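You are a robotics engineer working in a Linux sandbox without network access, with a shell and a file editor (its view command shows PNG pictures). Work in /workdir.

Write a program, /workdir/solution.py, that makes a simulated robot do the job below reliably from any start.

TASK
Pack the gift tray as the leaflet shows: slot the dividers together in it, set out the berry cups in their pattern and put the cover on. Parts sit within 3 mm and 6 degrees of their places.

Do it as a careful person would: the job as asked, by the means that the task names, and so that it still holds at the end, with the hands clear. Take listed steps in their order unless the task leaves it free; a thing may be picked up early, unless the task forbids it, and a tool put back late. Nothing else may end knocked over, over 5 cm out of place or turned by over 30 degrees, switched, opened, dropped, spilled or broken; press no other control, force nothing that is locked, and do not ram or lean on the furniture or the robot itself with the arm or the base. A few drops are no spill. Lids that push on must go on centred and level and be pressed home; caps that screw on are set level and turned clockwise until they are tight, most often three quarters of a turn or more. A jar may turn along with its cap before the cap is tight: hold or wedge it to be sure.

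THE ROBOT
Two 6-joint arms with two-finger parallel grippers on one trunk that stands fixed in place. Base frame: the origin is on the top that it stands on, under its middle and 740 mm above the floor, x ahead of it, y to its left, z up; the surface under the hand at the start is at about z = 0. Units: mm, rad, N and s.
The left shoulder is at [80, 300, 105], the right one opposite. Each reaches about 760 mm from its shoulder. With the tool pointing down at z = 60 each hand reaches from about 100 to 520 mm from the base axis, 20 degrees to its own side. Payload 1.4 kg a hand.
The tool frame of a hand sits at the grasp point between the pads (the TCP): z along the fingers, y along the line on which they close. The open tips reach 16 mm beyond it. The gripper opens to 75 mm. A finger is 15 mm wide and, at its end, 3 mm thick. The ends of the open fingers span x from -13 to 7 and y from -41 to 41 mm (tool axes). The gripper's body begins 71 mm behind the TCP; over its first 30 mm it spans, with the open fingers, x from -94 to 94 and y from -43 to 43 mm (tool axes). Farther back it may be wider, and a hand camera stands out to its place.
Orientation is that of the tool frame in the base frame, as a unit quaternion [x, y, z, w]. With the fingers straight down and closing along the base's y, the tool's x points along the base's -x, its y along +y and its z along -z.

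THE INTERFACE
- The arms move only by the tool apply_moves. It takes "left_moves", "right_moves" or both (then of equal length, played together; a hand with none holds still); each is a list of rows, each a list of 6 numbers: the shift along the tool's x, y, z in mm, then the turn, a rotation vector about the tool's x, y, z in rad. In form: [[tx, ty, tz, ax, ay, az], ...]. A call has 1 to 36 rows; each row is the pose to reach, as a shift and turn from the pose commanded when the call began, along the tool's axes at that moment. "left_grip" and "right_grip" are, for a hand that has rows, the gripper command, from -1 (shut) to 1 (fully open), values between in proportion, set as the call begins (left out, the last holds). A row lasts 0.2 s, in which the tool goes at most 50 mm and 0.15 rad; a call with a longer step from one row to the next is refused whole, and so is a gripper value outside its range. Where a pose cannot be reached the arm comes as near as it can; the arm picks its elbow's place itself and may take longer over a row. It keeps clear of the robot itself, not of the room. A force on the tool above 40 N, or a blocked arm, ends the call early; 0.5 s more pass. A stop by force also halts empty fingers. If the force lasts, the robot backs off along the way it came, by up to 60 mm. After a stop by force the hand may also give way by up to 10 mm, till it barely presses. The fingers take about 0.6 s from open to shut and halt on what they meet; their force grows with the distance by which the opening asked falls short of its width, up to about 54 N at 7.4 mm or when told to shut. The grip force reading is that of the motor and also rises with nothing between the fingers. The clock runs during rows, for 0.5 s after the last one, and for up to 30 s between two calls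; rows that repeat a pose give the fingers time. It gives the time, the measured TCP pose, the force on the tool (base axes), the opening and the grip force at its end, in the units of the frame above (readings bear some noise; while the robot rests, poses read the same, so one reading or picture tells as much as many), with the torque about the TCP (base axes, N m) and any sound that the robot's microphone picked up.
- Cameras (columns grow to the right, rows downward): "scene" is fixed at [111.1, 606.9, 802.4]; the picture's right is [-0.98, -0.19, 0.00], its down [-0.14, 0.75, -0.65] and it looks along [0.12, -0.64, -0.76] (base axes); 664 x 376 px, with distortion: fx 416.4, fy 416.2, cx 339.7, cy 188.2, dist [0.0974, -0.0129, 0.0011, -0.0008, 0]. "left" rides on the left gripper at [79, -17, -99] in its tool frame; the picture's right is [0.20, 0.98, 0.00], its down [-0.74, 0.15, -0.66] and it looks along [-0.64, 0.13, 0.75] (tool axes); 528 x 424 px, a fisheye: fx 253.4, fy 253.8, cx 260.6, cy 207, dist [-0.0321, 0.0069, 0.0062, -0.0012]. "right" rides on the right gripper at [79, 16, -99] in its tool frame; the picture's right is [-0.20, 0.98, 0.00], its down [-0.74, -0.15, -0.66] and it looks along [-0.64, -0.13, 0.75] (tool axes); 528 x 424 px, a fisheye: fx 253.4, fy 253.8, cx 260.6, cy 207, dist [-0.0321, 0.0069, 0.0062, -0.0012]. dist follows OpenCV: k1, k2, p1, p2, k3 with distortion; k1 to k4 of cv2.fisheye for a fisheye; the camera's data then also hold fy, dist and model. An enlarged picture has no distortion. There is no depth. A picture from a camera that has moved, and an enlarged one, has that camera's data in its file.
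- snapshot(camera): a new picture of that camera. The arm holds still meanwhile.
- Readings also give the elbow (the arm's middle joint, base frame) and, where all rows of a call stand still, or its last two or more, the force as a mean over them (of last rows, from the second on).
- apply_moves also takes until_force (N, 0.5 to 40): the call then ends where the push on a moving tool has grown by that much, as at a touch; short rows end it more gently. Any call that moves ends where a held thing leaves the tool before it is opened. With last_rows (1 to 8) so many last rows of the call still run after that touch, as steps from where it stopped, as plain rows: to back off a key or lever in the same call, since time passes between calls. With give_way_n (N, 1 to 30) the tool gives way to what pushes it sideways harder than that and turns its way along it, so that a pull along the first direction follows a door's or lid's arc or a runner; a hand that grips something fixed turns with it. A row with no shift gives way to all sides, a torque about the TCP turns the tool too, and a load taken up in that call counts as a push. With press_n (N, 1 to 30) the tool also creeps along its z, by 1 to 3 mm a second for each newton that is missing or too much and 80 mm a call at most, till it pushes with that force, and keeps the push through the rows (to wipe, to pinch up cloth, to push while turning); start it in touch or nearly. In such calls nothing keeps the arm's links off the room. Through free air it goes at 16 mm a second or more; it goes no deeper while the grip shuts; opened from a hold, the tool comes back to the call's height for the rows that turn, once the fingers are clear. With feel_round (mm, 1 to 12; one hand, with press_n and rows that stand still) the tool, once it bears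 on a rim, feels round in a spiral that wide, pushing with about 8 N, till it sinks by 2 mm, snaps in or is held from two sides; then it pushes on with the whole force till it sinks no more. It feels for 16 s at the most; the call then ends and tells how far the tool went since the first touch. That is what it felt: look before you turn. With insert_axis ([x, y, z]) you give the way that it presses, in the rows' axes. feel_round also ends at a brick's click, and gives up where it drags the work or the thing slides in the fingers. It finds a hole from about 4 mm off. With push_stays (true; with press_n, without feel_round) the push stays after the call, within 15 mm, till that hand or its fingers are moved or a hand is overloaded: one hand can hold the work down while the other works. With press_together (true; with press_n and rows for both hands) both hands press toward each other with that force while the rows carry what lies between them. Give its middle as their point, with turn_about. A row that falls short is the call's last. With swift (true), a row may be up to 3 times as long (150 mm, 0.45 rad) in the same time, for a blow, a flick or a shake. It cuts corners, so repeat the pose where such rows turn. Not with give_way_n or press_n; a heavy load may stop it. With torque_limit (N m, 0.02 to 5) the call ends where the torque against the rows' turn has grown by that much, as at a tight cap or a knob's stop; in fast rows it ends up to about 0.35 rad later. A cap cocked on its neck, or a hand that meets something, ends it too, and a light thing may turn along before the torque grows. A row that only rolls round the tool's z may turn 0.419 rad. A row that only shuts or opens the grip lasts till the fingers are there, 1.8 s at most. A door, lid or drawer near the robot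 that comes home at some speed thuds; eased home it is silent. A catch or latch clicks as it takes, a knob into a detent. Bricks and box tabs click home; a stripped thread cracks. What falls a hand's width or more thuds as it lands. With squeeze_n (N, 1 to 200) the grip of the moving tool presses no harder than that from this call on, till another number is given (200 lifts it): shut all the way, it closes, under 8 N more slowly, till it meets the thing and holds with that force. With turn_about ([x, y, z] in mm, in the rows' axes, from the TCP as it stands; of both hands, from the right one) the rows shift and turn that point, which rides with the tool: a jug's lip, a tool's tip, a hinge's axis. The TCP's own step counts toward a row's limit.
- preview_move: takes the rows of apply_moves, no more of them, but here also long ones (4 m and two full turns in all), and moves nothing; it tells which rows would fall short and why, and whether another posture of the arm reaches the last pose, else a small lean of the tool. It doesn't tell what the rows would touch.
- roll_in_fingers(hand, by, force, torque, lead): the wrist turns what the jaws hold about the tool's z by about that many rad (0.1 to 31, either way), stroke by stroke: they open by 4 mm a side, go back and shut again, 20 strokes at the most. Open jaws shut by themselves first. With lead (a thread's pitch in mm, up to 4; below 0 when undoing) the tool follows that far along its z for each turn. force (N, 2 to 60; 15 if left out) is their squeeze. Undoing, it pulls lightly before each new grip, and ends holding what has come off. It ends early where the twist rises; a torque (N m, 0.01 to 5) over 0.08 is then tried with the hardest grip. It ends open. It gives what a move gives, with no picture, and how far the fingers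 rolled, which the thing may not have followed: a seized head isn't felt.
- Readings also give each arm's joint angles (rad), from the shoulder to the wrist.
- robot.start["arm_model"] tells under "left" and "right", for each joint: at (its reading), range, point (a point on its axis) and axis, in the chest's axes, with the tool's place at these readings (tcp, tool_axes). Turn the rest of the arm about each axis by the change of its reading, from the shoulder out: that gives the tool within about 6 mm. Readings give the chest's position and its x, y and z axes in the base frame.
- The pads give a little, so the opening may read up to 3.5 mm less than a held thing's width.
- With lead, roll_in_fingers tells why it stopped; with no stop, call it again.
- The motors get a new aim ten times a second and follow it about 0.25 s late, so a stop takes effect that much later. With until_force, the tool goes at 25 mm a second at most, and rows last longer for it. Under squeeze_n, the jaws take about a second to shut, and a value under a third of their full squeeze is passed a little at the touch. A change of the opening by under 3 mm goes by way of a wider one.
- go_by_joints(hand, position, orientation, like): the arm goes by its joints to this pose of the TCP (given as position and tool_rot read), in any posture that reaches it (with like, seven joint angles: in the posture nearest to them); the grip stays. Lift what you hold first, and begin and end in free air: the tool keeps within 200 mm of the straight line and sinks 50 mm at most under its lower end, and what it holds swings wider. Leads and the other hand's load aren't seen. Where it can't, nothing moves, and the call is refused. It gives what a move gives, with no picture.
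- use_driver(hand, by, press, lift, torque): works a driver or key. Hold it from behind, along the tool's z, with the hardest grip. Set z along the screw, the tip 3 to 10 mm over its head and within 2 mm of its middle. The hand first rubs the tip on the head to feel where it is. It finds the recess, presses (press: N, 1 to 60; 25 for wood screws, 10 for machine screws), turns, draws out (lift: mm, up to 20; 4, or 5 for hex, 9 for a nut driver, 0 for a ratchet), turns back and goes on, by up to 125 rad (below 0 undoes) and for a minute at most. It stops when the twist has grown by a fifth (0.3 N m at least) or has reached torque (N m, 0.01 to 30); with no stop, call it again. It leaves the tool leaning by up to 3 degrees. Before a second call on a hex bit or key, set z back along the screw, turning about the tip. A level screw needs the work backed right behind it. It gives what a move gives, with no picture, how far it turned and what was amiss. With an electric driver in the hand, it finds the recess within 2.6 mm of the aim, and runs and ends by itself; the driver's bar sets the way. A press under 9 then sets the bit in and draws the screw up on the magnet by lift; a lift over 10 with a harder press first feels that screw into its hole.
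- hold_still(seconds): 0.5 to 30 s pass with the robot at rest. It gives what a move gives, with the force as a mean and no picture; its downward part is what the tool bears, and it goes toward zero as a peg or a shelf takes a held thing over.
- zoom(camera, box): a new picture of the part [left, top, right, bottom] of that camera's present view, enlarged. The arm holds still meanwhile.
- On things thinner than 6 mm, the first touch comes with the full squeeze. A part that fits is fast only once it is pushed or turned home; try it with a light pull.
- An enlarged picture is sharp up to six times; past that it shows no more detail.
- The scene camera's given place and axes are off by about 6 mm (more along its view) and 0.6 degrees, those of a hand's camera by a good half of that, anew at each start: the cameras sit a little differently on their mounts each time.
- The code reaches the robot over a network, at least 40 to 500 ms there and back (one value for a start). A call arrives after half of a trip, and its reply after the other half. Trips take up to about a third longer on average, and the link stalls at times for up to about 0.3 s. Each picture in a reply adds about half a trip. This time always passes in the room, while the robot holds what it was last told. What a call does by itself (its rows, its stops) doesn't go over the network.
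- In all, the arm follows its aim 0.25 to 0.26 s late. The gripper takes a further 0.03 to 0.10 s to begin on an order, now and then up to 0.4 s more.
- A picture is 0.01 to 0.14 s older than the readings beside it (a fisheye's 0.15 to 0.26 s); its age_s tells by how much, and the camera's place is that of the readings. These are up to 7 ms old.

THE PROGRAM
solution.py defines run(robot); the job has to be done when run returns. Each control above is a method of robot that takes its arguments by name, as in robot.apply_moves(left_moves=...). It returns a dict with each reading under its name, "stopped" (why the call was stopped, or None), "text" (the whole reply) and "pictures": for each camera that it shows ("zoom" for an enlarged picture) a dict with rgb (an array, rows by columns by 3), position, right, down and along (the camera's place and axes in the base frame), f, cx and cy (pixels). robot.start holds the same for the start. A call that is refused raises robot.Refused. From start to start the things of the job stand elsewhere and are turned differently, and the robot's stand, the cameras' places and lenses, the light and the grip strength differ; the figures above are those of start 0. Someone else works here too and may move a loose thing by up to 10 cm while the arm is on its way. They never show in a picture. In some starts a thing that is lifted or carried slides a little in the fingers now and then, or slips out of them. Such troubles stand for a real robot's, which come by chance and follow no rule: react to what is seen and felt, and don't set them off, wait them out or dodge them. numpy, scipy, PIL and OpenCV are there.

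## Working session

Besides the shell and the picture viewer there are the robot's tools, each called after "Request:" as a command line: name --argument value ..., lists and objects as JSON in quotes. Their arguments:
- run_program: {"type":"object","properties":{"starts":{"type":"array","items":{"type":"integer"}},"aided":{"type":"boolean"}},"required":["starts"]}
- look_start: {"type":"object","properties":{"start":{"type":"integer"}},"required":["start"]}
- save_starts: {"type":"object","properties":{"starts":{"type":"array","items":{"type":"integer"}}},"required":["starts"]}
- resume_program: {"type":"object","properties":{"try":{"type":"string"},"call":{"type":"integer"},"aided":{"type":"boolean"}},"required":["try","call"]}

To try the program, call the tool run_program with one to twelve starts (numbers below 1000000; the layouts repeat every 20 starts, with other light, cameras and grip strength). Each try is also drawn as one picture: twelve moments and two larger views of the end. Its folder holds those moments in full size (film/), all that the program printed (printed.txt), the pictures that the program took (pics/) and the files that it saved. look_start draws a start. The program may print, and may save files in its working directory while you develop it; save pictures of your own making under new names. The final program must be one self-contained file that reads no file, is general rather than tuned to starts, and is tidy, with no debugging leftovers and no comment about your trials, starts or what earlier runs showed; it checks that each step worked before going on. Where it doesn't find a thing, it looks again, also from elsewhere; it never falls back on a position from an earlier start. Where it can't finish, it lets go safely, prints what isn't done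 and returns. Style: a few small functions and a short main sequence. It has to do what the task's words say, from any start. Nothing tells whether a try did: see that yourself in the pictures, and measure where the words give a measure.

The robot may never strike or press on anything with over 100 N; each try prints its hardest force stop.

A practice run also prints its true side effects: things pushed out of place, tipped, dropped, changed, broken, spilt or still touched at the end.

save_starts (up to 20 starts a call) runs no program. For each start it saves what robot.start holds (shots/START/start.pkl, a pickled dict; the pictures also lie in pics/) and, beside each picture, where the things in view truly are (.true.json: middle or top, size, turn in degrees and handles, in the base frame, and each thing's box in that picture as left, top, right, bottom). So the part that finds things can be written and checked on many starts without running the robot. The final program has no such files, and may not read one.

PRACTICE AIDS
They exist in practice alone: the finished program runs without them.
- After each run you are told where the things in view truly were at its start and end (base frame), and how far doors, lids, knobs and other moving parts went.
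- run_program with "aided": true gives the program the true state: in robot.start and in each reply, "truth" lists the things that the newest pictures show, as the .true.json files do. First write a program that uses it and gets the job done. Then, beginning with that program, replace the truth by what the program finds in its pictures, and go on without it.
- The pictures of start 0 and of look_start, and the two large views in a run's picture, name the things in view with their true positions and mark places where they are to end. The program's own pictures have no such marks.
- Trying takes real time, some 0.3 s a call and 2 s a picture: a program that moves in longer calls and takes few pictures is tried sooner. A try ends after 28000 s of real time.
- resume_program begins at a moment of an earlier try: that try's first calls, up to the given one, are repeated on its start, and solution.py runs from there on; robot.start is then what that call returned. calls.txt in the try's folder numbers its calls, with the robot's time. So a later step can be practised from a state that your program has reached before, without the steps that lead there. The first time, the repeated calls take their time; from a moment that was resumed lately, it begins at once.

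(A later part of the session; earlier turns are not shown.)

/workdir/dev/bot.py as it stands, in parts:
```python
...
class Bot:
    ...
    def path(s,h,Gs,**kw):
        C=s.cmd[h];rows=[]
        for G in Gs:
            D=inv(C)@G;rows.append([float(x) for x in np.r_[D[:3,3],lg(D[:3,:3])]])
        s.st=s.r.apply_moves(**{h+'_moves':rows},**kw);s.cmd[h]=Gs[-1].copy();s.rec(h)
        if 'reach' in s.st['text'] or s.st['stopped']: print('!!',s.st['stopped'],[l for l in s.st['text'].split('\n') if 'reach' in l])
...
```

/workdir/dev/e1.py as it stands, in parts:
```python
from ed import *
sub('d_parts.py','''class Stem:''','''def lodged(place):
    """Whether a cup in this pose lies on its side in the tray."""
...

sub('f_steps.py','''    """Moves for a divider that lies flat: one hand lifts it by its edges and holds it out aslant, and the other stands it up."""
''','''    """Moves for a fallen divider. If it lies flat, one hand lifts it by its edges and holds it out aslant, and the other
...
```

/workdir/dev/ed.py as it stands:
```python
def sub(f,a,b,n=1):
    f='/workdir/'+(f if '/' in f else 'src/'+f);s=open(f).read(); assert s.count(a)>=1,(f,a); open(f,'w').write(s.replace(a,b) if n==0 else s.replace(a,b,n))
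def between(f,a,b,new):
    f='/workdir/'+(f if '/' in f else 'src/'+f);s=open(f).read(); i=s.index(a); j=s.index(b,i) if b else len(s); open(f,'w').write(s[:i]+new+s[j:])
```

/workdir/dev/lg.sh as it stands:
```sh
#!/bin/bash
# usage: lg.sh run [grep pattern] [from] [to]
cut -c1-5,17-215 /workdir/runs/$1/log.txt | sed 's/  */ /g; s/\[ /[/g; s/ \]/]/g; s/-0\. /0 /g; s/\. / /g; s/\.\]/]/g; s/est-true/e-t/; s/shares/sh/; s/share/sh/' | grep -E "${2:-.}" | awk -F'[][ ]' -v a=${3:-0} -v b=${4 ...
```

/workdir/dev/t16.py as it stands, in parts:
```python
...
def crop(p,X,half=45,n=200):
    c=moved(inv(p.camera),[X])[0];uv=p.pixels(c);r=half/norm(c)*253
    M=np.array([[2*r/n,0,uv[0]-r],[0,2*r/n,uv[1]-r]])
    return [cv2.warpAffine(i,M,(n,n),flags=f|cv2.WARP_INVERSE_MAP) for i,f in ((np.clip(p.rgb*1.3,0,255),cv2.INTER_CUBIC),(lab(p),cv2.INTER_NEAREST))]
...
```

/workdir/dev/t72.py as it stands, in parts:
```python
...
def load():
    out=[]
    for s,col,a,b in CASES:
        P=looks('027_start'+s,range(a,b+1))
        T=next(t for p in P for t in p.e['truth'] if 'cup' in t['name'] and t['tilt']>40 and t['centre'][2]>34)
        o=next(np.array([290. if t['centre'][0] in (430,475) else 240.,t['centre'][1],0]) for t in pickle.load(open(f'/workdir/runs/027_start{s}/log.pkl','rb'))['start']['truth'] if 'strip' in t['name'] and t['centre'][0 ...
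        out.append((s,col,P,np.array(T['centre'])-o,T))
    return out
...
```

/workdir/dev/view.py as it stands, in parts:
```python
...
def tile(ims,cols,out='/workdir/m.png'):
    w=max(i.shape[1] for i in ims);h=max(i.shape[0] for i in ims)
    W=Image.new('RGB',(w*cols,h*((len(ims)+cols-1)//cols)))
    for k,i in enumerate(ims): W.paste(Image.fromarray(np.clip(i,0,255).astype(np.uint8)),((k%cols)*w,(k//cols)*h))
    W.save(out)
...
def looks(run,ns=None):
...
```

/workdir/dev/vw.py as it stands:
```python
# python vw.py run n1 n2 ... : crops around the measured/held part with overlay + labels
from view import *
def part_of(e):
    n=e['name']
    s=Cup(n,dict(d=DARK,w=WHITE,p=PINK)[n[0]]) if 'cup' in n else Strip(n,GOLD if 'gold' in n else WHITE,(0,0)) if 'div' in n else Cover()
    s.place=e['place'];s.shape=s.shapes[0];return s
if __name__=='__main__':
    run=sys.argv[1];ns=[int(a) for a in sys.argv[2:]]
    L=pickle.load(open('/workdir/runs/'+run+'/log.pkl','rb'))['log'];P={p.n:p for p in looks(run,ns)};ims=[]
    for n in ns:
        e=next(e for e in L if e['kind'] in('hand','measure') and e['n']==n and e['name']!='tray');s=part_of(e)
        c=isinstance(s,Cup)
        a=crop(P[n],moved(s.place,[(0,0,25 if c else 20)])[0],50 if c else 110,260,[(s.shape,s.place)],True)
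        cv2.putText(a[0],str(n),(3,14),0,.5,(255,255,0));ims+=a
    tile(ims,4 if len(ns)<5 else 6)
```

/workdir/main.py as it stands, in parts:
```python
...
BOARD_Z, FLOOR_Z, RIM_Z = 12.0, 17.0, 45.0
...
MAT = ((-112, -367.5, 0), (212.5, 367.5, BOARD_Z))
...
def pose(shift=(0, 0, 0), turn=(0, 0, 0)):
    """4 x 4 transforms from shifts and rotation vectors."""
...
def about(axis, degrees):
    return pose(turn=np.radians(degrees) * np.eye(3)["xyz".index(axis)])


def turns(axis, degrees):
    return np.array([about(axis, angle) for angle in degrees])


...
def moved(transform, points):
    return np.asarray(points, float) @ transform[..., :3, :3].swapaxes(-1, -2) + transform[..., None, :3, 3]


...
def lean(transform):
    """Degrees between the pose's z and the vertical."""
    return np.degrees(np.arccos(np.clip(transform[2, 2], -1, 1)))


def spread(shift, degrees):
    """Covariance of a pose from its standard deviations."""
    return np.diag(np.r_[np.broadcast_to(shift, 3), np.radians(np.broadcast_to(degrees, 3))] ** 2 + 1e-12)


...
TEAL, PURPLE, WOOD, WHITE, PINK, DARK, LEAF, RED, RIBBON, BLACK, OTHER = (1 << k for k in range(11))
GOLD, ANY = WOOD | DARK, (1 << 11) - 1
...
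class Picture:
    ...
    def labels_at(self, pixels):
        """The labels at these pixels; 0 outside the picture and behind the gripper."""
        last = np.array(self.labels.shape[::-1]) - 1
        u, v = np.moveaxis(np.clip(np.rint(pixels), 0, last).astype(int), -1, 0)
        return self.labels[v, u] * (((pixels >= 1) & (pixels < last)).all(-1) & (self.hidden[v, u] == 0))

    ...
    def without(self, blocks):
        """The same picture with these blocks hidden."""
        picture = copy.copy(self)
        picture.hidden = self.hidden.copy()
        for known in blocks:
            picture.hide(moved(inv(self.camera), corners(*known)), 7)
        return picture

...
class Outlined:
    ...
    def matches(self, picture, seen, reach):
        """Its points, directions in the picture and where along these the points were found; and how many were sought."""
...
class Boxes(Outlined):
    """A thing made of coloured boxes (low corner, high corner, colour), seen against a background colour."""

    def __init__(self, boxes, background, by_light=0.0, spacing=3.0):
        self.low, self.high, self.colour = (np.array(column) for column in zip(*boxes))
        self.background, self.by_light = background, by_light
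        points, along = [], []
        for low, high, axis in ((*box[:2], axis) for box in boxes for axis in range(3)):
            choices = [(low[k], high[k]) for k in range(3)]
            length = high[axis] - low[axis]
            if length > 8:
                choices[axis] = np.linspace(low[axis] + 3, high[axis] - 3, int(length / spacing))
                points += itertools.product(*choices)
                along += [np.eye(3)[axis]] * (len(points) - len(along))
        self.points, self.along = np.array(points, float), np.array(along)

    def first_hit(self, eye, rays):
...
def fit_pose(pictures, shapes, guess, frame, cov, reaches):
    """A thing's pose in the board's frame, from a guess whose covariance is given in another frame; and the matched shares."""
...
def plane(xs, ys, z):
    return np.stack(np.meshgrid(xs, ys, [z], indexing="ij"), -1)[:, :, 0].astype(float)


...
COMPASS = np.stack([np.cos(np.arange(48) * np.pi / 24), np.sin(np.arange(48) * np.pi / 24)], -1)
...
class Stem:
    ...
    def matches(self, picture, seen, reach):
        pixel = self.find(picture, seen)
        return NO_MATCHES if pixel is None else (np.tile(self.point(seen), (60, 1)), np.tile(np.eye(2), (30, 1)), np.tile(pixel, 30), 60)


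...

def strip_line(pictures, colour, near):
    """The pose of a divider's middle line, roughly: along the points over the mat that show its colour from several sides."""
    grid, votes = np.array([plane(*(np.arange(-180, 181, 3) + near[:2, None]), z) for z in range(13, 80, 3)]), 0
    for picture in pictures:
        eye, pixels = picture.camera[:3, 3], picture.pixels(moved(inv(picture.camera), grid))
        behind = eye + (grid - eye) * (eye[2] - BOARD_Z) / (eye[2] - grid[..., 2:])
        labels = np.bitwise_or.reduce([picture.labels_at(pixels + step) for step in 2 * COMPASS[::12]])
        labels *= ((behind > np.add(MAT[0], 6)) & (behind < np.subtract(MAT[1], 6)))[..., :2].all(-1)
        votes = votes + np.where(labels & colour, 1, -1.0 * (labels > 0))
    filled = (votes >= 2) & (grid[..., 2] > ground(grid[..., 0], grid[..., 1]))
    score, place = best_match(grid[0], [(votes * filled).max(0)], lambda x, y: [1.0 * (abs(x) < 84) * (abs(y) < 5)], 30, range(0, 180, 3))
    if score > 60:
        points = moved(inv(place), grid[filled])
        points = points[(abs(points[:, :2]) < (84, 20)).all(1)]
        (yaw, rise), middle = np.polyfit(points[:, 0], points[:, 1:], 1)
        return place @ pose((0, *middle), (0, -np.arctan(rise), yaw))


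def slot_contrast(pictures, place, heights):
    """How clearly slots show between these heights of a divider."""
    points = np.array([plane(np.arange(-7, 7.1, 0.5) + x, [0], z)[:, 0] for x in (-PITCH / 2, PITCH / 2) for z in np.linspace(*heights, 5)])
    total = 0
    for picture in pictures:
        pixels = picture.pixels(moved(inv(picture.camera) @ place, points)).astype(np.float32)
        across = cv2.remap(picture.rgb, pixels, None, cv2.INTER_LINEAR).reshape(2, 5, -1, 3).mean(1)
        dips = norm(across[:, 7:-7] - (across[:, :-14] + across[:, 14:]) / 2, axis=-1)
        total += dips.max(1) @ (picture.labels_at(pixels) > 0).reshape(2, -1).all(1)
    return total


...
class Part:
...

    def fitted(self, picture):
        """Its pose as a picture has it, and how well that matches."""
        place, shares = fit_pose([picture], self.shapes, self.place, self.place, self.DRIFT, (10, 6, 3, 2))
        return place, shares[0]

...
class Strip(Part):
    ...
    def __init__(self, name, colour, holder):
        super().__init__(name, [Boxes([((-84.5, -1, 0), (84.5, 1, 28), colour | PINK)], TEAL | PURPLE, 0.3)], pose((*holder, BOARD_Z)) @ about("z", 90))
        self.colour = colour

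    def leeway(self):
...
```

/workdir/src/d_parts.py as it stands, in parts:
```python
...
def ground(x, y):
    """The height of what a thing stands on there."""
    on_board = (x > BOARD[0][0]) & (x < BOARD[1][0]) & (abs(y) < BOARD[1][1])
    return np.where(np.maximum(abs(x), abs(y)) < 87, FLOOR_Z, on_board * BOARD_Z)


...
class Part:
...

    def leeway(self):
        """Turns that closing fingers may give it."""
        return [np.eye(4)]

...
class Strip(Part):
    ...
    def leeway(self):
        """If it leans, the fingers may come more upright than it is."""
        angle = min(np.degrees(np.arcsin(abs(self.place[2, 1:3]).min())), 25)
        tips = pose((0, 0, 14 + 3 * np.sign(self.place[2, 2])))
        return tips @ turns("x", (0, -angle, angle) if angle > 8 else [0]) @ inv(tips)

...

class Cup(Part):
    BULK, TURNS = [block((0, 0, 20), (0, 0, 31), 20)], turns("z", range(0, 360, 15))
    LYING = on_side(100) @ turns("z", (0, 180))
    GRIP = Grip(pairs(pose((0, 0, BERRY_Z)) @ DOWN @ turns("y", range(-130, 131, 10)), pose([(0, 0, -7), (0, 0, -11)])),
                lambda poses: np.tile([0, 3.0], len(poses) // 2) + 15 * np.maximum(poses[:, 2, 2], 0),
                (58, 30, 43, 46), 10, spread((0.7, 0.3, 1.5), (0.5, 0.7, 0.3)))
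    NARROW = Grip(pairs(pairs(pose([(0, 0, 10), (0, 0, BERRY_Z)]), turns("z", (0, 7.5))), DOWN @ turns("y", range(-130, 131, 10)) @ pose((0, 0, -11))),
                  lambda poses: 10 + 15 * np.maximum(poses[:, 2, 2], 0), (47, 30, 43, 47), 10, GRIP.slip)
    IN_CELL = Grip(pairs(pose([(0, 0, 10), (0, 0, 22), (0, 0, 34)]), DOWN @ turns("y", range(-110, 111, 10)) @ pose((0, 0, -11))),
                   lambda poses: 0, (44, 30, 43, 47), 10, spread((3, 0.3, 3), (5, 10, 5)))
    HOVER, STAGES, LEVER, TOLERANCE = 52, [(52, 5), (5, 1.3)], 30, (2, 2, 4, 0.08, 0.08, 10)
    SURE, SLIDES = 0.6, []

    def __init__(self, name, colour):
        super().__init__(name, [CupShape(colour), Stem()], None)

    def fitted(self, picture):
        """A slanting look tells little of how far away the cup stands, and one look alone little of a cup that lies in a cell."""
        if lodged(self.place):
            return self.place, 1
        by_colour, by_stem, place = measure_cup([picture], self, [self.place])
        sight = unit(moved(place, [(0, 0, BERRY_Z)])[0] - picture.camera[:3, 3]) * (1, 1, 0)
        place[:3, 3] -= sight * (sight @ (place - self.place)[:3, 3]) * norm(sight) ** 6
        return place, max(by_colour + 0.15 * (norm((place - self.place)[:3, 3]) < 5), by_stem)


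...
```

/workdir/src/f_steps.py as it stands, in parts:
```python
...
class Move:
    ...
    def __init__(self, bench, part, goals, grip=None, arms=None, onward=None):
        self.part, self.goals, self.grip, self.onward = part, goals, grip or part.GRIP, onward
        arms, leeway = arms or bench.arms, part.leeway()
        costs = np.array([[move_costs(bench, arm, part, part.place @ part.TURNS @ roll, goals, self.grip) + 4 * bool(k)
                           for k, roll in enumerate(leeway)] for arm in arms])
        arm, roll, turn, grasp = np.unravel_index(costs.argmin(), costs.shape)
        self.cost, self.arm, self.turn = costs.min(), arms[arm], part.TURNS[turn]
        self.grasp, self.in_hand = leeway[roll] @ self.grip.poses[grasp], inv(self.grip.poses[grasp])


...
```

```bash
cd /workdir; for r in 2003 2010 2000 2005 2014; do echo == $r; dev/lg.sh 028_start$r 'FIND|PICK|DROP|HANDOVER|DONE|FAILED|NOT HOME|THREAD False' | sed 's/divider //; s/goals //' | cut -c1-125 | head -34; done
```

```text
== 2003
[28 PICK gold [-75 255 12 0 0 90] 2 cost 16 right tilt 0
[38 DROP gold 0.0 8 [-81 252 40 5 7 90]
[48 FIND gold ok lean 45 [-53.5 252.3 12.6 -34.9 -34.8 85] e-t [-0.37 0.34 -0.46] tilt 135 yaw -90.0
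[48 PICK gold [-54 252 13 -35 -35 85] 2 cost 23 right ROLLED tilt 20
[71 DONE gold [28.5 0] 0.14
[71 PICK gold [-30 255 12 0 0 90] 2 cost 19 right tilt 11
[81 DROP gold 0.0 -4 [-27 253 34 -4 -2 90]
[91 FIND gold ok lean 0 [-26.2 253 24.8 0.1 0.1 90.3] e-t [-0.13 0.01 0.83] tilt 0 yaw -90.0
[91 PICK gold [-26 253 25 0 0 90] 2 cost 19 right tilt 11
[116 DONE gold [-28.5 0] 0.20
[120 PICK white [140 0 12 0 0 90] 2 cost 16 right tilt 0
[131 DROP white 0.0 8 [137 -1 49 6 -6 -90]
[140 FIND white ok lean 119 [133.8 -2.8 27.1 -90 -89.6 52.9] e-t [0.52 0.27 0.4] tilt 120 yaw -90.0
[140 PICK white [134 -3 27 -90 -90 53] 20 cost 101 right OTHERGRIP ROLLED tilt 4
[151 FAILED the fingers have missed the white divider
[157 FIND white ok lean 119 [133.4 -2.6 27 89.8 -90.1 -52.7] e-t [0.18 0.35 0.26] tilt 120 yaw -90.0
[157 PICK white [133 -3 27 90 -90 -53] 20 cost 103 right OTHERGRIP ROLLED tilt 4
[169 FAILED the fingers have missed the white divider
[175 FIND white ok lean 102 [87.7 -2.4 19.4 77.5 78 63.5] e-t [0.41 -0.36 -0.46] tilt 105 yaw -90.0
[175 PICK white [88 -2 19 78 78 63] 20 cost 112 right OTHERGRIP ROLLED tilt 0
[187 FAILED the fingers have missed the white divider
[193 FIND white ok lean 120 [92.1 -3 30.4 91 90.7 52.2] e-t [0.2 0.01 6.32] tilt 105 yaw -90.0
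[193 PICK white [92 -3 30 91 91 52] 2 cost inf left tilt 118
[193 FAILED no hand can reach the white divider
[199 FIND white ok lean 120 [92.2 -2.9 29.7 90.8 90.5 52.4] e-t [0.36 0.04 5.75] tilt 105 yaw -90.0
[199 PICK white [185 0 12 0 0 90] 2 cost 16 right tilt 0
[212 DROP white 0.0 -8 [189 0 49 -6 7 -90]
[221 FIND white ok lean 124 [193.5 -0.1 27.1 93.7 94 50.1] e-t [0.05 0.01 0.18] tilt 120 yaw -90.0
[221 PICK white [193 0 27 94 94 50] 52 cost 95 right OTHERGRIP ROLLED tilt 31
[224 FAILED something has been moved
[230 FIND white ok lean 119 [193.7 -0.2 26.4 89.6 90.1 53.1] e-t [0.98 -0.22 0.68] tilt 120 yaw -90.0
[230 PICK white [194 0 26 90 90 53] 20 cost 107 right OTHERGRIP ROLLED tilt 4
[247 FAILED the fingers have missed the white divider
[253 FIND white ok lean 88 [196.1 0 14 67.5 68.9 70.5] e-t [0.14 0.26 1.36] tilt 90 yaw -89.0
== 2010
[28 PICK gold [-30 255 12 0 0 90] 2 cost 16 left tilt 0
[40 DROP gold 0.0 -4 [-29 248 54 -2 4 -90]
[49 FIND gold ok lean 122 [-24 248.7 28 92.4 92.3 51] e-t [-0.14 -0.25 0.57] tilt 121 yaw -90.0
[49 PICK gold [-24 249 28 92 92 51] 20 cost 100 left OTHERGRIP ROLLED tilt 7
[60 FAILED the fingers have missed the gold divider
[66 FIND gold ok lean 90 [18.1 250.8 13.2 -66.3 -74.3 74.1] e-t [0.16 0.18 0.11] tilt 90 yaw -83.0
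[66 PICK gold [18 251 13 -66 -74 74] 20 cost 102 left OTHERGRIP tilt 0
[77 HANDOVER
[80 PICK gold [-48 20 98 45 0 0] 52 cost 65 right ROLLED tilt 22
[92 FAILED the fingers have missed the gold divider
[96 FAILED the gold is not in the hand
[102 FIND gold ok lean 87 [-8.9 21 26.8 -15.2 -115.8 -121.7] e-t [49.06 2.01 -11.44] tilt 90 yaw 2.0
[102 PICK gold [-9 21 27 -15 -116 -122] 20 cost 99 left OTHERGRIP tilt 16
[115 HANDOVER
[118 PICK gold [-49 90 67 45 8 19] 52 cost 68 right tilt 45
[148 FIND gold ok lean 0 [16 -134.5 12.5 0 0.1 0.1] e-t [-48.99 -0.49 0.51] tilt 0 yaw 180.0
[148 PICK gold [16 -134 13 0 0 0] 2 cost 16 right tilt 0
[153 FAILED something has been moved
[159 FIND gold ok lean 0 [17 -134.6 13.1 -0.2 0.1 0.1] e-t [-47.98 -0.52 1.11] tilt 0 yaw 180.0
[159 PICK gold [17 -135 13 0 0 0] 2 cost 16 right tilt 0
[164 FAILED something has been moved
[170 FIND gold ok lean 0 [18.1 -134.4 12.7 -0.2 0 0.1] e-t [-46.89 -0.35 0.7] tilt 0 yaw 180.0
[170 PICK gold [18 -134 13 0 0 0] 2 cost 16 right tilt 0
[217 THREAD False looks 8
[217 NOT HOME 7.4
[247 THREAD False looks 8
[247 NOT HOME 7.0
[287 THREAD False looks 9
[287 NOT HOME 7.0
[314 THREAD False looks 8
[314 NOT HOME 6.8
[316 FAILED the gold does not go home
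[335 FIND gold ok lean 0 [16.2 -135.6 12.8 0 0 -0.5] e-t [-44.77 0.41 0.75] tilt 0 yaw 179.0
[335 PICK gold [16 -136 13 0 0 -0] 2 cost 16 right tilt 0
== 2000
[28 PICK gold [-30 255 12 0 0 90] 2 cost 17 left tilt 11
[39 DROP gold 1.0 -4 [27 8 62 -3 4 -90]
[49 FIND gold ok lean 89 [28.1 9.9 33.1 76 63.7 76.3] e-t [0.06 -0.22 0.27] tilt 90 yaw -90.0
[49 PICK gold [28 10 33 76 64 76] 20 cost 111 left OTHERGRIP tilt 5
[61 HANDOVER
[64 PICK gold [-72 92 65 45 8 19] 34 cost 70 right ROLLED tilt 20
[97 PICK gold [59 -315 12 0 0 0] 2 cost 17 right tilt 11
[127 DONE gold [28.5 0] 0.20
[127 PICK gold [-75 255 12 0 0 90] 2 cost 17 left tilt 0
[138 DROP gold 0.1 -8 [-73 230 67 -7 6 -90]
[147 FIND gold ok lean 120 [-69 230.2 27.1 90.5 91.1 53.3] e-t [0.14 0.37 0.16] tilt 119 yaw -89.0
[147 PICK gold [-69 230 27 91 91 53] 20 cost 103 left OTHERGRIP ROLLED tilt 5
[158 FAILED the fingers have missed the gold divider
[164 FIND gold ok lean 17 [-44 230.5 12.3 13.1 13.1 89.2] e-t [-0.02 0.55 -0.3] tilt 163 yaw -90.0
[164 PICK gold [-44 231 12 13 13 89] 2 cost 19 left tilt 17
[187 DONE gold [-28.5 0] 0.11
[192 PICK white [140 0 12 0 0 90] 2 cost 21 left tilt 22
[204 DROP white 0.04 4 [135 0 35 4 -3 -86]
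[214 FIND white ok lean 5 [141.8 1.5 34.8 4 -3.1 -89.2] e-t [-14.32 -0.7 27.71] tilt 128 yaw -90.0
[214 PICK white [142 1 35 4 -3 -89] 2 cost 19 right tilt 12
[217 FAILED something has been moved
[223 FIND white ok lean 128 [143.8 2 30.6 96 96.1 46.7] e-t [-0.17 -0.01 0.95] tilt 128 yaw -90.0
[223 PICK white [144 2 31 96 96 47] 34 cost 97 right OTHERGRIP ROLLED tilt 27
[265 FIND white ok lean 90 [15.3 107.2 13 0.1 127.6 126.7] e-t [0.31 0.19 -0.11] tilt 90 yaw 180.0
[265 PICK white [15 107 13 0 128 127] 20 cost 169 right OTHERGRIP tilt 15
[279 HANDOVER
[282 PICK white [-12 91 96 10 -62 -148] 34 cost 69 left ROLLED tilt 20
[294 FAILED the fingers have missed the white divider
[298 FAILED the white is not in the hand
[305 FIND white ok lean 84 [-28.2 134 14.2 84 6.7 6.1] e-t [-0.19 0.25 -0.36] tilt 84 yaw -172.0
[305 PICK white [-28 134 14 84 7 6] 20 cost 117 left OTHERGRIP tilt 6
[316 HANDOVER
[319 PICK white [-10 89 68 46 0 0] 34 cost 72 right tilt 46
[341 PICK white [59 -315 12 0 0 0] 2 cost 17 right tilt 0
== 2005
[28 PICK gold [-75 255 12 0 0 90] 2 cost 16 left tilt 0
[40 DROP gold 0.0 4 [-74 257 39 3 3 90]
[49 FIND gold ok lean 1 [-75.8 257.7 12.5 0.6 -0.2 89.9] e-t [0.22 0.54 0.52] tilt 0 yaw -90.0
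[49 PICK gold [-76 258 13 1 0 90] 2 cost 16 left tilt 1
[72 DONE gold [28.5 0] 0.08
[72 PICK cover [81 266 12 0 0 0] 56 cost 169 left tilt 15
[101 PICK gold [-30 255 12 0 0 90] 2 cost 16 left tilt 0
[111 DROP gold 0.5 -8 [-36 128 63 -8 0 -0]
[120 FIND gold ok lean 90 [-37.4 131.2 12.9 0.4 127.2 126.9] e-t [-0.27 0.19 -0.09] tilt 90 yaw 180.0
[120 PICK gold [-37 131 13 0 127 127] 20 cost 104 left OTHERGRIP tilt 0
[132 HANDOVER
[135 PICK gold [-62 -129 66 45 8 19] 52 cost 65 right ROLLED tilt 20
[173 PICK gold [12 -318 12 -1 0 -1] 2 cost 17 right tilt 11
[211 DONE gold [-28.5 0] 0.15
[216 PICK white [140 0 12 0 0 90] 2 cost 17 left tilt 0
[228 DROP white 0.1 4 [126 3 74 3 -2 -81]
[237 FIND white ok lean 5 [127.8 4.6 19.6 -3.7 4 98.8] e-t [-0.24 -0.18 0.53] tilt 5 yaw -81.0
[237 PICK white [128 5 20 -4 4 99] 2 cost 16 left tilt 5
[258 DONE white [0 28.5] 0.08
[258 PICK white [185 0 12 0 0 90] 2 cost 18 left tilt 0
[269 DROP white 0.0 8 [188 2 36 6 6 90]
[278 FIND white ok lean 3 [188.4 0.7 35.7 0.5 3.2 90.1] e-t [1 0.11 11.66] tilt 0 yaw -90.0
[278 PICK white [188 1 36 0 3 90] 2 cost 23 left tilt 17
[344 DONE white [0 -28.5] 0.33
== 2014
[28 PICK gold [-30 255 12 0 0 90] 2 cost 16 left tilt 0
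[39 DROP gold 0.0 -8 [-33 252 55 -6 -6 90]
[48 FIND gold ok lean 0 [-35.2 252.2 25.5 0.1 -0.2 89.7] e-t [-0.16 0.12 1.52] tilt 0 yaw -90.0
[48 PICK gold [-35 252 26 0 0 90] 2 cost 16 left tilt 0
[72 DONE gold [28.5 0] 0.06
[72 PICK gold [-75 255 12 0 0 90] 2 cost 16 left tilt 0
[82 DROP gold 0.1 4 [-67 234 58 3 4 108]
[91 FIND gold ok lean 52 [-73.7 230.5 13.1 34.9 49.7 101.1] e-t [-0.3 0.29 0.63] tilt 53 yaw -70.0
[91 PICK gold [-74 231 13 35 50 101] 2 cost 32 left ROLLED tilt 31
[116 DONE gold [-28.5 0] 0.21
[120 PICK white [140 0 12 0 0 90] 2 cost 16 left tilt 0
[132 DROP white 0.0 -8 [139 -5 34 -6 -6 90]
[141 FIND white ok lean 131 [143.1 -2.8 31.6 98 97.9 44.9] e-t [0.71 0.15 0.46] tilt 131 yaw -90.0
[141 PICK white [143 -3 32 98 98 45] 52 cost 89 left OTHERGRIP ROLLED tilt 24
[176 FIND white ok lean 90 [-104.1 -227.3 13.8 70 68.8 68.4] e-t [-0.07 -0.54 0.75] tilt 90 yaw -91.0
[176 PICK white [-104 -227 14 70 69 68] 20 cost 105 left OTHERGRIP tilt 0
[191 HANDOVER
[194 PICK white [-67 -109 97 44 8 19] 52 cost 62 right ROLLED tilt 20
[206 FAILED the fingers have missed the white divider
[210 FAILED the white is not in the hand
[217 FIND white ok lean 90 [-23.1 -131.9 15.4 -88.8 -12.2 9.6] e-t [31.57 8.71 0.53] tilt 91 yaw -166.0
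[217 PICK white [-23 -132 15 -89 -12 10] 20 cost 98 left OTHERGRIP tilt 2
[231 HANDOVER
[235 PICK white [-66 -178 99 45 0 -0] 52 cost 63 right ROLLED tilt 22
[271 PICK white [-75 -224 12 0 0 90] 2 cost 17 left tilt 0
[329 THREAD False looks 10
[329 NOT HOME 7.2
[361 THREAD False looks 8
[361 NOT HOME 7.0
[389 NOT HOME 5.1
[394 FAILED the tray comes along
[400 FIND white ok lean 7 [-2.5 27.2 35.8 0 7 0.7] e-t [0.17 0.25 0.7] tilt 7 yaw -179.0
[400 PICK white [-3 27 36 0 7 1] 2 cost 17 left tilt 4
[423 DONE white [0 28.5] 0.24
```

```bash
cd /workdir/dev; cat > t81.py <<'E'
from vw import *
def case(run,n):
    L=pickle.load(open('/workdir/runs/'+run+'/log.pkl','rb'))['log']
    e=next(e for e in L if e['kind']=='find' and e['n']==n);P=looks(run,e['ns'])
    s=Strip(e['name'],GOLD if 'gold' in e['name'] else WHITE,(0,0));s.place=e['before'];return e,P,s
if __name__=='__main__':
  ims=[]
  for run,n in (('028_start2010',102),('028_start2014',217)):
    e,P,s=case(run,n)
    for p in P:
        q=p.without(e['others']);a=crop(q,moved(e['place'],[(0,0,14)])[0],140,250,[(s.shapes[0],e['place'])],True);ims+=a
    print(strip_line([p.without(e['others']) for p in P],s.colour,e['before'][:3,3])[:3,3],e['before'][:3,3])
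  tile(ims,6)
E
python t81.py
```

```text
[-10.06  40.78  31.94] [ 14.14 149.4   52.74]
[ -29.7  -121.66   30.51] [ -89.71 -225.9    55.46]
```

View /workdir/m.png

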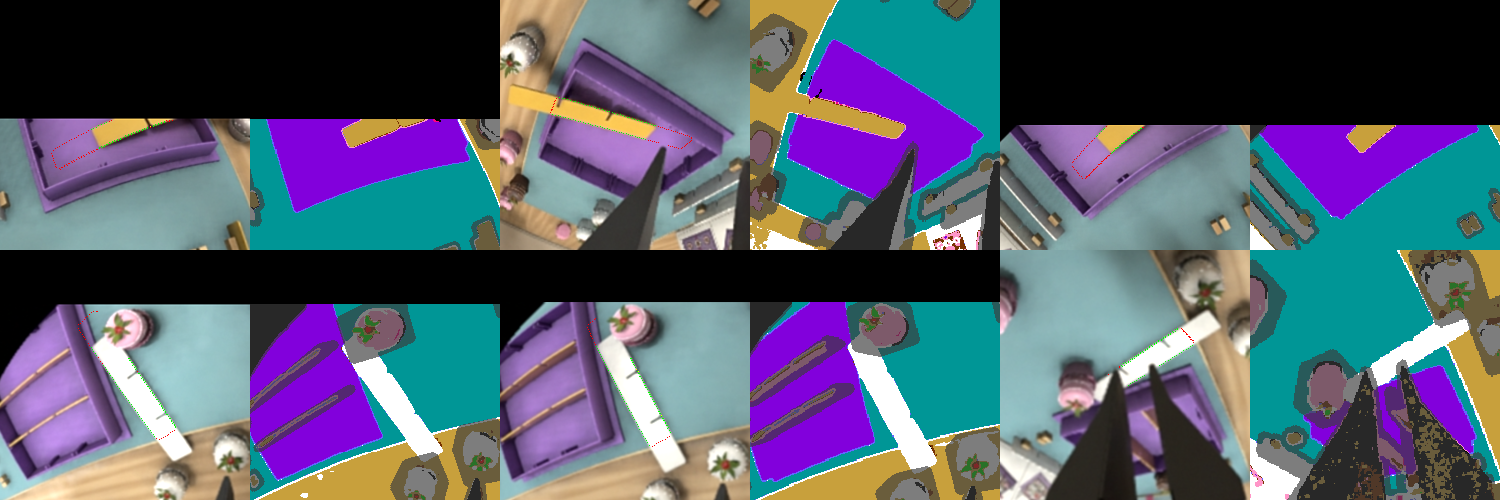

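```bash
cd /workdir; dev/lg.sh 028_start2000 'measure w|inhand|FIND|PICK|PUT|DROP|HANDOVER|DONE|FAILED|NOT HOME|THREAD|!!' 300 440 | sed 's/divider //; s/goals //' | cut -c1-170 | head -50; ls runs/028_start2000/film
```

```text
[305 FIND white ok lean 84 [-28.2 134 14.2 84 6.7 6.1] e-t [-0.19 0.25 -0.36] tilt 84 yaw -172.0
[305 PICK white [-28 134 14 84 7 6] 20 cost 117 left OTHERGRIP tilt 6
[308 measure white True sh 0.95 [-27.95 133.79 14.84 83.98 7.05 5.66] e-t [0.06 0.01 0.25] tilt 84 yaw -172.0
[310 measure white True sh 0.95 [-27.8 133.76 14.83 84.01 7.06 5.68] e-t [0.21 -0.03 0.23] tilt 84 yaw -172.0
[316 inhand sh [0.93] w 27.2 [44.38 13.89 -14.89 89.55 0.05 -0.08] place [-26.74 130.41 50.2 82.34 7.08 5.96] e-t [0.32 -0.32 1.01] tilt 84 yaw -172.0
[316 HANDOVER
[319 inhand sh [0.76] w 27.2 [44.04 13.86 -14.63 89.8 -0.25 0.15] place [-10.22 88.97 68.43 45.61 -0.04 0.15] e-t [-0.22 -0.04 0.23] tilt 47 yaw -180.0
[319 PICK white [-10 89 68 46 0 0] 34 cost 72 right tilt 46
[322 measure white True sh 0.82 [-9.82 88.69 68.32 46.26 -0.06 0.32] e-t [0.2 -0.43 -0] tilt 47 yaw -180.0
[324 measure white True sh 0.81 [-9.66 88.54 68.24 46.5 -0.03 0.31] e-t [0.36 -0.62 -0.13] tilt 47 yaw -180.0
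[334 inhand sh [0.83] w 1.3 [-4.84 -0.07 -29.94 0.05 1.71 0.14] place [-10.72 86.44 104.98 46.62 1.65 1.08] e-t [0.75 -1.74 1.59] tilt 47 yaw -179.0
[334 PUT white 34 right tilt 47
[337 inhand sh [0.98] w 1.3 [-4.91 -0.02 -29.45 0.15 1.32 0.2] place [59.95 -314.77 45.05 0.23 -0.16 0.04] e-t [0.91 0.18 2.05] tilt 1 yaw -180.0
[341 measure white True sh 0.96 [59.18 -315.31 11.99 -0.04 0 0.11] e-t [0.18 -0.3 -0.01] tilt 0 yaw -180.0
[341 PICK white [59 -315 12 0 0 0] 2 cost 17 right tilt 0
[344 measure white True sh 0.95 [59.44 -315.35 11.97 -0.24 0.05 0.07] e-t [0.46 -0.29 -0.03] tilt 0 yaw -180.0
[346 measure white True sh 0.97 [58.73 -315.43 11.98 -0.16 -0.02 0.06] e-t [-0.27 -0.4 -0.02] tilt 0 yaw -180.0
[355 inhand sh [0.98] w 1.5 [9.53 -0.01 -28.9 0.14 0.04 0.26] place [59.66 -315.24 49.47 0.16 0.29 0.2] e-t [-0.27 -0.28 1.47] tilt 1 yaw -180.0
[355 PUT white 2 right tilt 0
[360 inhand sh [0.87] w 1.5 [9.43 0.08 -28.55 0.25 -0.03 0.33] place [0.5 27.57 48.98 0.02 -0.1 -0.21] e-t [0.47 -0.43 1.98] tilt 1 yaw 180.0
[362 inhand sh [0.85] w 1.5 [9.48 0.14 -28.35 0.32 -0.27 0.38] place [0.29 30.44 49.61 0.1 -0.37 0.14] e-t [0.2 -0.59 1.61] tilt 1 yaw -180.0
[364 inhand sh [0.9] w 1.5 [9.62 0.19 -28.2 0.37 -0.6 0.44] place [-1.11 29.89 48.76 -0.13 -0.02 0.16] e-t [0.89 -0.08 1.76] tilt 0 yaw -180.0
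[370 inhand sh [0.89] w 1.5 [9.54 0.2 -28.22 0.38 -0.52 0.45] place [0.36 28.6 48.52 -0.08 0.18 -0.2] e-t [0.4 0.62 2.51] tilt 0 yaw 180.0
[373 inhand sh [0.85] w 1.5 [9.44 0.2 -28.24 0.39 -0.35 0.44] place [0.8 29.42 37.63 0.35 -0.01 0.08] e-t [-0.21 0.34 1.63] tilt 1 yaw -180.0
[373 THREAD True looks 1
[377 NOT HOME 3.6
[379 inhand sh [0.89] w 1.5 [9.38 0.19 -28.36 0.38 -0.14 0.43] place [-0.94 29.99 50.07 1.85 -0.08 0.08] e-t [0.04 0.54 2.06] tilt 2 yaw -180.0
[384 inhand sh [0.89] w 1.5 [9.42 0.2 -28.33 0.39 -0.18 0.44] place [-0.81 30.29 48.36 -0.11 0.18 0.09] e-t [0.24 -0.68 2.36] tilt 0 yaw -180.0
[387 inhand sh [0.74] w 1.5 [9.5 0.2 -28.2 0.41 -0.28 0.45] place [0.28 30.01 35.78 0.22 -0.13 0.05] e-t [0.25 -0.04 1.78] tilt 0 yaw -180.0
[387 THREAD True looks 1
[391 NOT HOME 3.6
[393 inhand sh [0.82] w 1.5 [8.9 0.18 -28.55 0.37 0.49 0.4] place [-1.2 31 50 1.84 -0.23 -0.09] e-t [-0.26 0.55 1.99] tilt 2 yaw 180.0
[396 inhand sh [0.85] w 1.5 [9.18 0.16 -28.45 0.36 0.22 0.41] place [-0.54 30.36 48.47 -0.33 -0.22 -0.05] e-t [0.41 0.44 2.47] tilt 0 yaw 180.0
[399 inhand sh [0.76] w 1.5 [9.17 0.17 -28.45 0.38 0.34 0.39] place [-0.33 30.72 36.39 0.13 0.16 0.28] e-t [-0.29 -0.31 1.39] tilt 0 yaw -180.0
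[399 THREAD True looks 1
[403 NOT HOME 3.5
[405 inhand sh [0.89] w 1.5 [9.04 0.17 -28.45 0.39 0.55 0.42] place [-1.35 31.2 47.56 1.9 0 -0.05] e-t [-0.35 -0.26 1.55] tilt 2 yaw 180.0
[408 inhand sh [0.89] w 1.5 [9.18 0.2 -28.42 0.41 0.33 0.46] place [-1.62 31.04 49.35 -0.01 -0.08 0.09] e-t [0.36 0.04 2.35] tilt 0 yaw -180.0
[411 inhand sh [0.79] w 1.5 [8.83 0.2 -28.61 0.41 0.69 0.43] place [-1.42 31.15 35.16 -0.09 0.24 0.09] e-t [-0.36 -0.83 2.16] tilt 0 yaw -180.0
[411 THREAD True looks 1
[415 NOT HOME 3.5
[417 inhand sh [0.89] w 1.5 [9.17 0.18 -28.48 0.41 0.45 0.44] place [-2.41 31.22 46.63 1.18 -0.31 0.17] e-t [0.52 -0.07 1.63] tilt 1 yaw -180.0
[417 FAILED the white does not go home
[417 PUT white 34 right tilt 1
[420 inhand sh [0.98] w 1.5 [9.43 0.17 -28.54 0.39 0.36 0.42] place [60.67 -314.27 44.4 0.15 -0.24 -0.14] e-t [-0.39 -0.3 2.4] tilt 0 yaw 180.0
[422 inhand sh [0.98] w 1.5 [9.43 0.16 -28.62 0.38 0.39 0.42] place [59.39 -315.7 44.37 -0.03 0.08 0.17] e-t [0.41 0.31 2.37] tilt 0 yaw -180.0
[428 measure white True sh 0.96 [57.94 -316.25 12 -0.08 -0.11 -0.07] e-t [0.91 -0.23 -0] tilt 0 yaw 180.0
[428 PICK white [58 -316 12 0 0 -0] 2 cost 17 right tilt 0
[431 measure white True sh 0.90 [58.18 -316.62 11.99 -0.25 -0.09 -0.07] e-t [1.15 -0.56 -0.01] tilt 0 yaw 180.0
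[433 measure white True sh 0.96 [58.36 -316.04 11.99 -0.12 -0.17 0.03] e-t [1.31 -0.01 -0.01] tilt 0 yaw 180.0
00_0s.png
01_54s.png
02_119s.png
03_199s.png
04_312s.png
05_493s.png
06_761s.png
07_943s.png
08_1165s.png
09_1435s.png
10_1767s.png
11_2134s.png
```

```bash
cd /workdir/dev; python - <<'E'
from ed import *
sub('b_picture.py','''    """A thing made of coloured boxes (low corner, high corner, colour), seen against a background colour."""

    def __init__(self, boxes, background, by_light=0.0, spacing=3.0):''','''    """A thing made of coloured boxes (low corner, high corner, colour), seen against a background colour. Edges below lowest are left out."""

    def __init__(self, boxes, background, by_light=0.0, lowest=0):''')
sub('b_picture.py','int(length / spacing))','int(length / 3))')
sub('b_picture.py','''        self.points, self.along = np.array(points, float), np.array(along)
''','''        keep = np.array(points)[:, 2] >= lowest
        self.points, self.along = np.array(points, float)[keep], np.array(along)[keep]
''')
between('d_parts.py','def strip_line(','    filled = (votes','''def colour_votes(pictures, colour, points):
    """For each point: how many pictures show this colour there against the mat, less those that show another."""
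    votes = 0
    for picture in pictures:
        eye, pixels = picture.camera[:3, 3], picture.pixels(moved(inv(picture.camera), points))
        behind = eye + (points - eye) * (eye[2] - BOARD_Z) / (eye[2] - points[..., 2:])
        labels = np.bitwise_or.reduce([picture.labels_at(pixels + step) for step in 2 * COMPASS[::12]])
        labels *= ((behind > np.add(MAT[0], 6)) & (behind < np.subtract(MAT[1], 6)))[..., :2].all(-1)
        votes = votes + np.where(labels & colour, 1, -1.0 * (labels > 0))
    return votes


def strip_line(pictures, colour, near):
    """The pose of a divider's middle line, roughly: along the points that show its colour from several sides."""
    grid = np.array([plane(*(np.arange(-180, 181, 3) + near[:2, None]), z) for z in range(13, 80, 3)])
    votes = colour_votes(pictures, colour, grid)
''')
sub('d_parts.py','''def slot_contrast(''','''def slid_along(pictures, colour, place):
    """A divider's pose, shifted lengthwise to where its colour shows."""
    along, slides = np.arange(-154, 155, 2), np.arange(-70, 71, 2)
    votes = colour_votes(pictures, colour, moved(place, [plane(along, [0], z)[:, 0] for z in (2, 14, 26)])).max(0)
    return place @ pose((slides[(np.convolve(votes, np.ones(85), "valid") - abs(slides) / 10).argmax()], 0, 0))


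def slot_contrast(''')
sub('d_parts.py','''        super().__init__(name, [Boxes([((-84.5, -1, 0), (84.5, 1, 28), colour | PINK)], TEAL | PURPLE, 0.3)], pose((*holder, BOARD_Z)) @ about("z", 90))
        self.colour = colour
''','''        whole, self.crest = (Boxes([((-84.5, -1, 0), (84.5, 1, 28), colour | PINK)], TEAL | PURPLE, 0.3, lowest) for lowest in (0, 28))
        super().__init__(name, [whole], pose((*holder, BOARD_Z)) @ about("z", 90))
        self.colour = colour

    def showing(self):
        """If it stands, only its top edge counts, as its faces may lie in the shade."""
        return [self.crest] if lean(self.place) < 3 else self.shapes
''')
sub('d_parts.py','''    def fitted(self, picture):
        """Its pose as a picture has it, and how well that matches."""
        place, shares = fit_pose([picture], self.shapes, ''','''    def showing(self):
        return self.shapes

    def fitted(self, picture):
        """Its pose as a picture has it, and how well that matches."""
        place, shares = fit_pose([picture], self.showing(), ''')
E
python mk.py; cat > t82.py <<'E'
from vw import *
import main
def origin(D):
    for t in D['start'].get('truth',[]):
        if 'strip' in t['name'] and t['centre'][0]>300: return np.array([290. if t['centre'][0] in (430,475) else 240.,t['centre'][1],0])
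C=[]
for run in sorted(os.listdir('/workdir/runs')):
    if run<'022' or not os.path.exists('/workdir/runs/'+run+'/log.pkl'): continue
    D=pickle.load(open('/workdir/runs/'+run+'/log.pkl','rb'));L=D['log'];o=origin(D)
    if o is None: continue
    for e in L:
        if e['kind']=='find' and 'before' in e and 'others' in e:
            try: P=looks(run,e['ns'])
            except Exception as x: continue
            if len(P)<3: continue
            m=moved(e['place'],[(0,0,14)])[0]+o
            t=min((t for p in P for t in p.e['truth'] if 'strip' in t['name']),key=lambda t:norm(t['centre']-m),default=None)
            for p in P: p.e=None;p.rgb=p.rgb.astype(np.float16)
            C.append((run,e,P,t,o))
print(len(C));pickle.dump(C,open('/tmp/finds.pkl','wb'))
E
python t82.py; ls -la /tmp/finds.pkl
```

```text
120
-rw-r--r-- 1 agent agent 729988404 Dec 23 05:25 /tmp/finds.pkl
```

```bash
cd /workdir/dev; cat > t83.py <<'E'
from vw import *
C=pickle.load(open('/tmp/finds.pkl','rb'))
for k,(run,e,P,t,o) in enumerate(C):
    for p in P: p.rgb=p.rgb.astype(np.float32)
    pl=e['place'];m=moved(pl,[(0,0,14)])[0]+o
    if t is None or e['lost'] or norm(t['centre']-m)>4: continue
    if 75<t['tilt']<105: continue
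    if (lean(pl)>90)!=(t['tilt']>90): pl=pl@Strip.FLIP
    hi,lo=slot_contrast(P,pl,(17,25)),slot_contrast(P,pl,(3,11))
    if 'white' in e['name']: hi,lo=lo,hi
    print(k,run[:3],run[9:],e['n'],e['name'][0],'tilt',t['tilt'],'z',t['centre'][2],'tray' if abs(m-o)[:2].max()<80 else '','right %.0f wrong %.0f'%(hi,lo),'!!!' if lo>hi*.7 else '')
    for p in P: p.rgb=None
E
python t83.py | awk '{printf "%s; ", $0; if (NR%2==0) print ""}'
```

```text
4 022 21 361 w tilt 106 z 37.0  right 771 wrong 12 ; 19 022 27 253 w tilt 0 z 31.0 tray right 272 wrong 91 ; 
20 022 27 274 w tilt 37 z 52.0 tray right 403 wrong 36 ; 21 022 31 50 g tilt 0 z 26.0  right 330 wrong 160 ; 
24 022 31 266 w tilt 0 z 31.0 tray right 134 wrong 136 !!!; 25 022 33 48 g tilt 105 z 37.0 tray right 526 wrong 7 ; 
26 022 33 118 g tilt 0 z 31.0 tray right 168 wrong 71 ; 28 022 33 250 w tilt 0 z 31.0 tray right 256 wrong 97 ; 
29 022 33 271 w tilt 1 z 31.0 tray right 276 wrong 130 ; 33 023 40 162 w tilt 0 z 31.0 tray right 199 wrong 111 ; 
34 026 102 141 w tilt 0 z 31.0 tray right 258 wrong 89 ; 35 027 1006 151 w tilt 0 z 31.0 tray right 177 wrong 95 ; 
36 027 1019 132 w tilt 0 z 31.0 tray right 162 wrong 136 !!!; 37 027 1020 47 g tilt 128 z 22.0  right 353 wrong 12 ; 
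38 027 1020 85 g tilt 128 z 21.0  right 392 wrong 8 ; 39 027 1020 91 g tilt 128 z 21.0  right 409 wrong 8 ; 
40 027 1020 97 g tilt 128 z 21.0  right 399 wrong 7 ; 41 027 1020 103 g tilt 128 z 21.0  right 437 wrong 7 ; 
42 027 1020 109 g tilt 128 z 21.0  right 409 wrong 5 ; 43 027 1020 115 g tilt 128 z 21.0  right 386 wrong 8 ; 
44 027 1020 121 g tilt 128 z 21.0  right 399 wrong 10 ; 45 027 1020 127 g tilt 128 z 21.0  right 390 wrong 7 ; 
46 027 1020 133 g tilt 128 z 21.0  right 389 wrong 7 ; 47 027 1020 139 g tilt 128 z 21.0  right 388 wrong 6 ; 
48 027 1020 145 g tilt 128 z 21.0  right 388 wrong 8 ; 49 028 1019 146 w tilt 0 z 31.0 tray right 135 wrong 125 !!!; 
50 028 1020 104 w tilt 0 z 26.0  right 56 wrong 51 !!!; 51 028 1020 142 w tilt 0 z 31.0 tray right 184 wrong 85 ; 
52 028 1020 188 w tilt 0 z 31.0 tray right 89 wrong 80 !!!; 54 028 1020 225 w tilt 2 z 31.0 tray right 162 wrong 47 ; 
55 028 1020 236 w tilt 2 z 31.0 tray right 123 wrong 79 ; 57 028 2000 147 g tilt 119 z 20.0  right 650 wrong 13 ; 
58 028 2000 164 g tilt 163 z 26.0  right 287 wrong 14 ; 60 028 2000 223 w tilt 128 z 21.0  right 999 wrong 28 ; 
63 028 2003 48 g tilt 135 z 23.0  right 330 wrong 22 ; 64 028 2003 91 g tilt 0 z 38.0  right 204 wrong 71 ; 
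65 028 2003 140 w tilt 120 z 20.0  right 1119 wrong 15 ; 66 028 2003 157 w tilt 120 z 20.0  right 1102 wrong 18 ; 
67 028 2003 175 w tilt 105 z 17.0  right 869 wrong 15 ; 70 028 2003 221 w tilt 120 z 19.0  right 1077 wrong 55 ; 
71 028 2003 230 w tilt 120 z 19.0  right 1195 wrong 19 ; 78 028 2005 49 g tilt 0 z 26.0  right 350 wrong 227 ; 
80 028 2005 237 w tilt 5 z 33.0  right 123 wrong 67 ; 82 028 2010 49 g tilt 121 z 20.0  right 628 wrong 7 ; 
89 028 2010 354 g tilt 0 z 26.0  right 199 wrong 93 ; 90 028 2010 404 g tilt 121 z 20.0  right 620 wrong 6 ; 
92 028 2010 516 w tilt 131 z 22.0  right 659 wrong 19 ; 93 028 2010 536 w tilt 128 z 21.0  right 679 wrong 17 ; 
94 028 2010 556 w tilt 127 z 21.0  right 669 wrong 18 ; 95 028 2010 576 w tilt 126 z 21.0  right 682 wrong 20 ; 
98 028 2010 612 w tilt 0 z 26.0  right 100 wrong 53 ; 99 028 2010 638 w tilt 0 z 26.0  right 84 wrong 50 ; 
113 028 2014 48 g tilt 0 z 38.0  right 213 wrong 91 ; 114 028 2014 91 g tilt 53 z 21.0  right 599 wrong 12 ; 
115 028 2014 141 w tilt 131 z 22.0  right 763 wrong 24 ; 118 028 2014 400 w tilt 7 z 49.0 tray right 114 wrong 33 ; 
119 028 2014 443 w tilt 7 z 49.0 tray right 134 wrong 45 ; 
```

```bash
cd /workdir/dev; python - <<'E'
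from ed import *
between('d_parts.py','''    def leeway(self):
        """If it leans''','class Cup(Part)','''    def leeway(self, grip):
        """If it leans loosely, fingers on its faces may come more upright than it is."""
        angle = min(np.degrees(np.arcsin(abs(self.place[2, 1]))), 25)
        tips = pose((0, 0, 14 + 3 * np.sign(self.place[2, 2])))
        return tips @ turns("x", (0, -angle, angle) if angle > 8 and grip is not self.BY_EDGES and self.in_hand is None else [0]) @ inv(tips)

    def find(self, whole, known):
        """Finds it near where it was, beside the known blocks, however it stands or lies. Its slots tell which edge is its top."""
        pictures, middle = [picture.without(known) for picture in whole], pose((0, 0, 14))

        def settled(guess):
            return fit_pose(pictures, self.shapes, guess, guess @ middle, spread((12, 6, 6), (15, 4, 3)), (20, 12, 6, 3, 2))
        place, shares = fit_pose(pictures, self.showing(), self.place, self.place, self.DRIFT, (10, 6, 3, 2))
        if sorted(shares)[-2] < 0.58 or ground(*place[:2, 3]) != FLOOR_Z or place[2, 3] > FLOOR_Z + 3:
            line = strip_line(pictures, self.colour, self.place[:3, 3])
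            guesses = [self.place, *([] if line is None else line @ turns("x", range(-60, 91, 30)) @ inv(middle))]
            place, _ = max(map(settled, guesses), key=lambda result: sum(result[1]))
            place, shares = settled(slid_along(pictures, self.colour, place))
        place = place @ self.FLIP if lean(place) > 90 else place
        slotted, plain = (slot_contrast(whole, place, heights) for heights in [(17, 25), (3, 11)][::1 if self.colour == GOLD else -1])
        self.place, self.lost = place @ self.FLIP if plain > 1.5 * slotted else place, sorted(shares)[-2] < self.SURE


''')
sub('d_parts.py','''    def leeway(self):
        """Turns that''','''    def leeway(self, grip):
        """Turns that''')
sub('f_steps.py','part.leeway()','part.leeway(self.grip)')
E
python mk.py; cat > t84.py <<'E'
from vw import *
C=pickle.load(open('/tmp/finds.pkl','rb'));K=[int(a) for a in sys.argv[1:]]
for k,(run,e,P,t,o) in enumerate(C):
    if K and k not in K or 38<k<49: continue
    for p in P: p.rgb=p.rgb.astype(np.float32)
    s=Strip(e['name'],GOLD if 'gold' in e['name'] else WHITE,(0,0));s.place=e['before'];s.find(P,e['others'])
    def err(pl): return norm(moved(pl,[(0,0,14)])[0]+o-t['centre']),lean(pl)-t['tilt']
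    a,b=err(e['place']),err(s.place)
    if K or max(a[0],b[0])>2.5 or max(abs(a[1]),abs(b[1]))>4 or s.lost or e['lost']: print(k,run[:3],run[9:],e['n'],e['name'][0],'tilt',t['tilt'],'z',t['centre'][2],'old %.1f %.0f'%a,'LOST'*e['lost'],'new %.1f %.0f'%b,'LOST'*bool(s.lost),flush=True)
    for p in P: p.rgb=None
E
time python t84.py
```

```text
Traceback (most recent call last):
  File "/workdir/dev/t84.py", line 9, in <module>
    if K or max(a[0],b[0])>2.5 or max(abs(a[1]),abs(b[1]))>4 or s.lost or e['lost']: print(k,run[:3],run[9:],e['n'],e['name'][0],'tilt',t['tilt'],'z',t['centre'][2],'old %.1f %.0f'%a,'LOST'*e['lost'],'new %.1f %.0f'%b,'LOST'*bool(s.lost),flush=True)
                                                                                                                                                                                       ~~~~~~^~~~~~~~~~
TypeError: can't multiply sequence by non-int of type 'numpy.bool'

real	0m9.896s
user	0m9.369s
sys	0m0.525s
```

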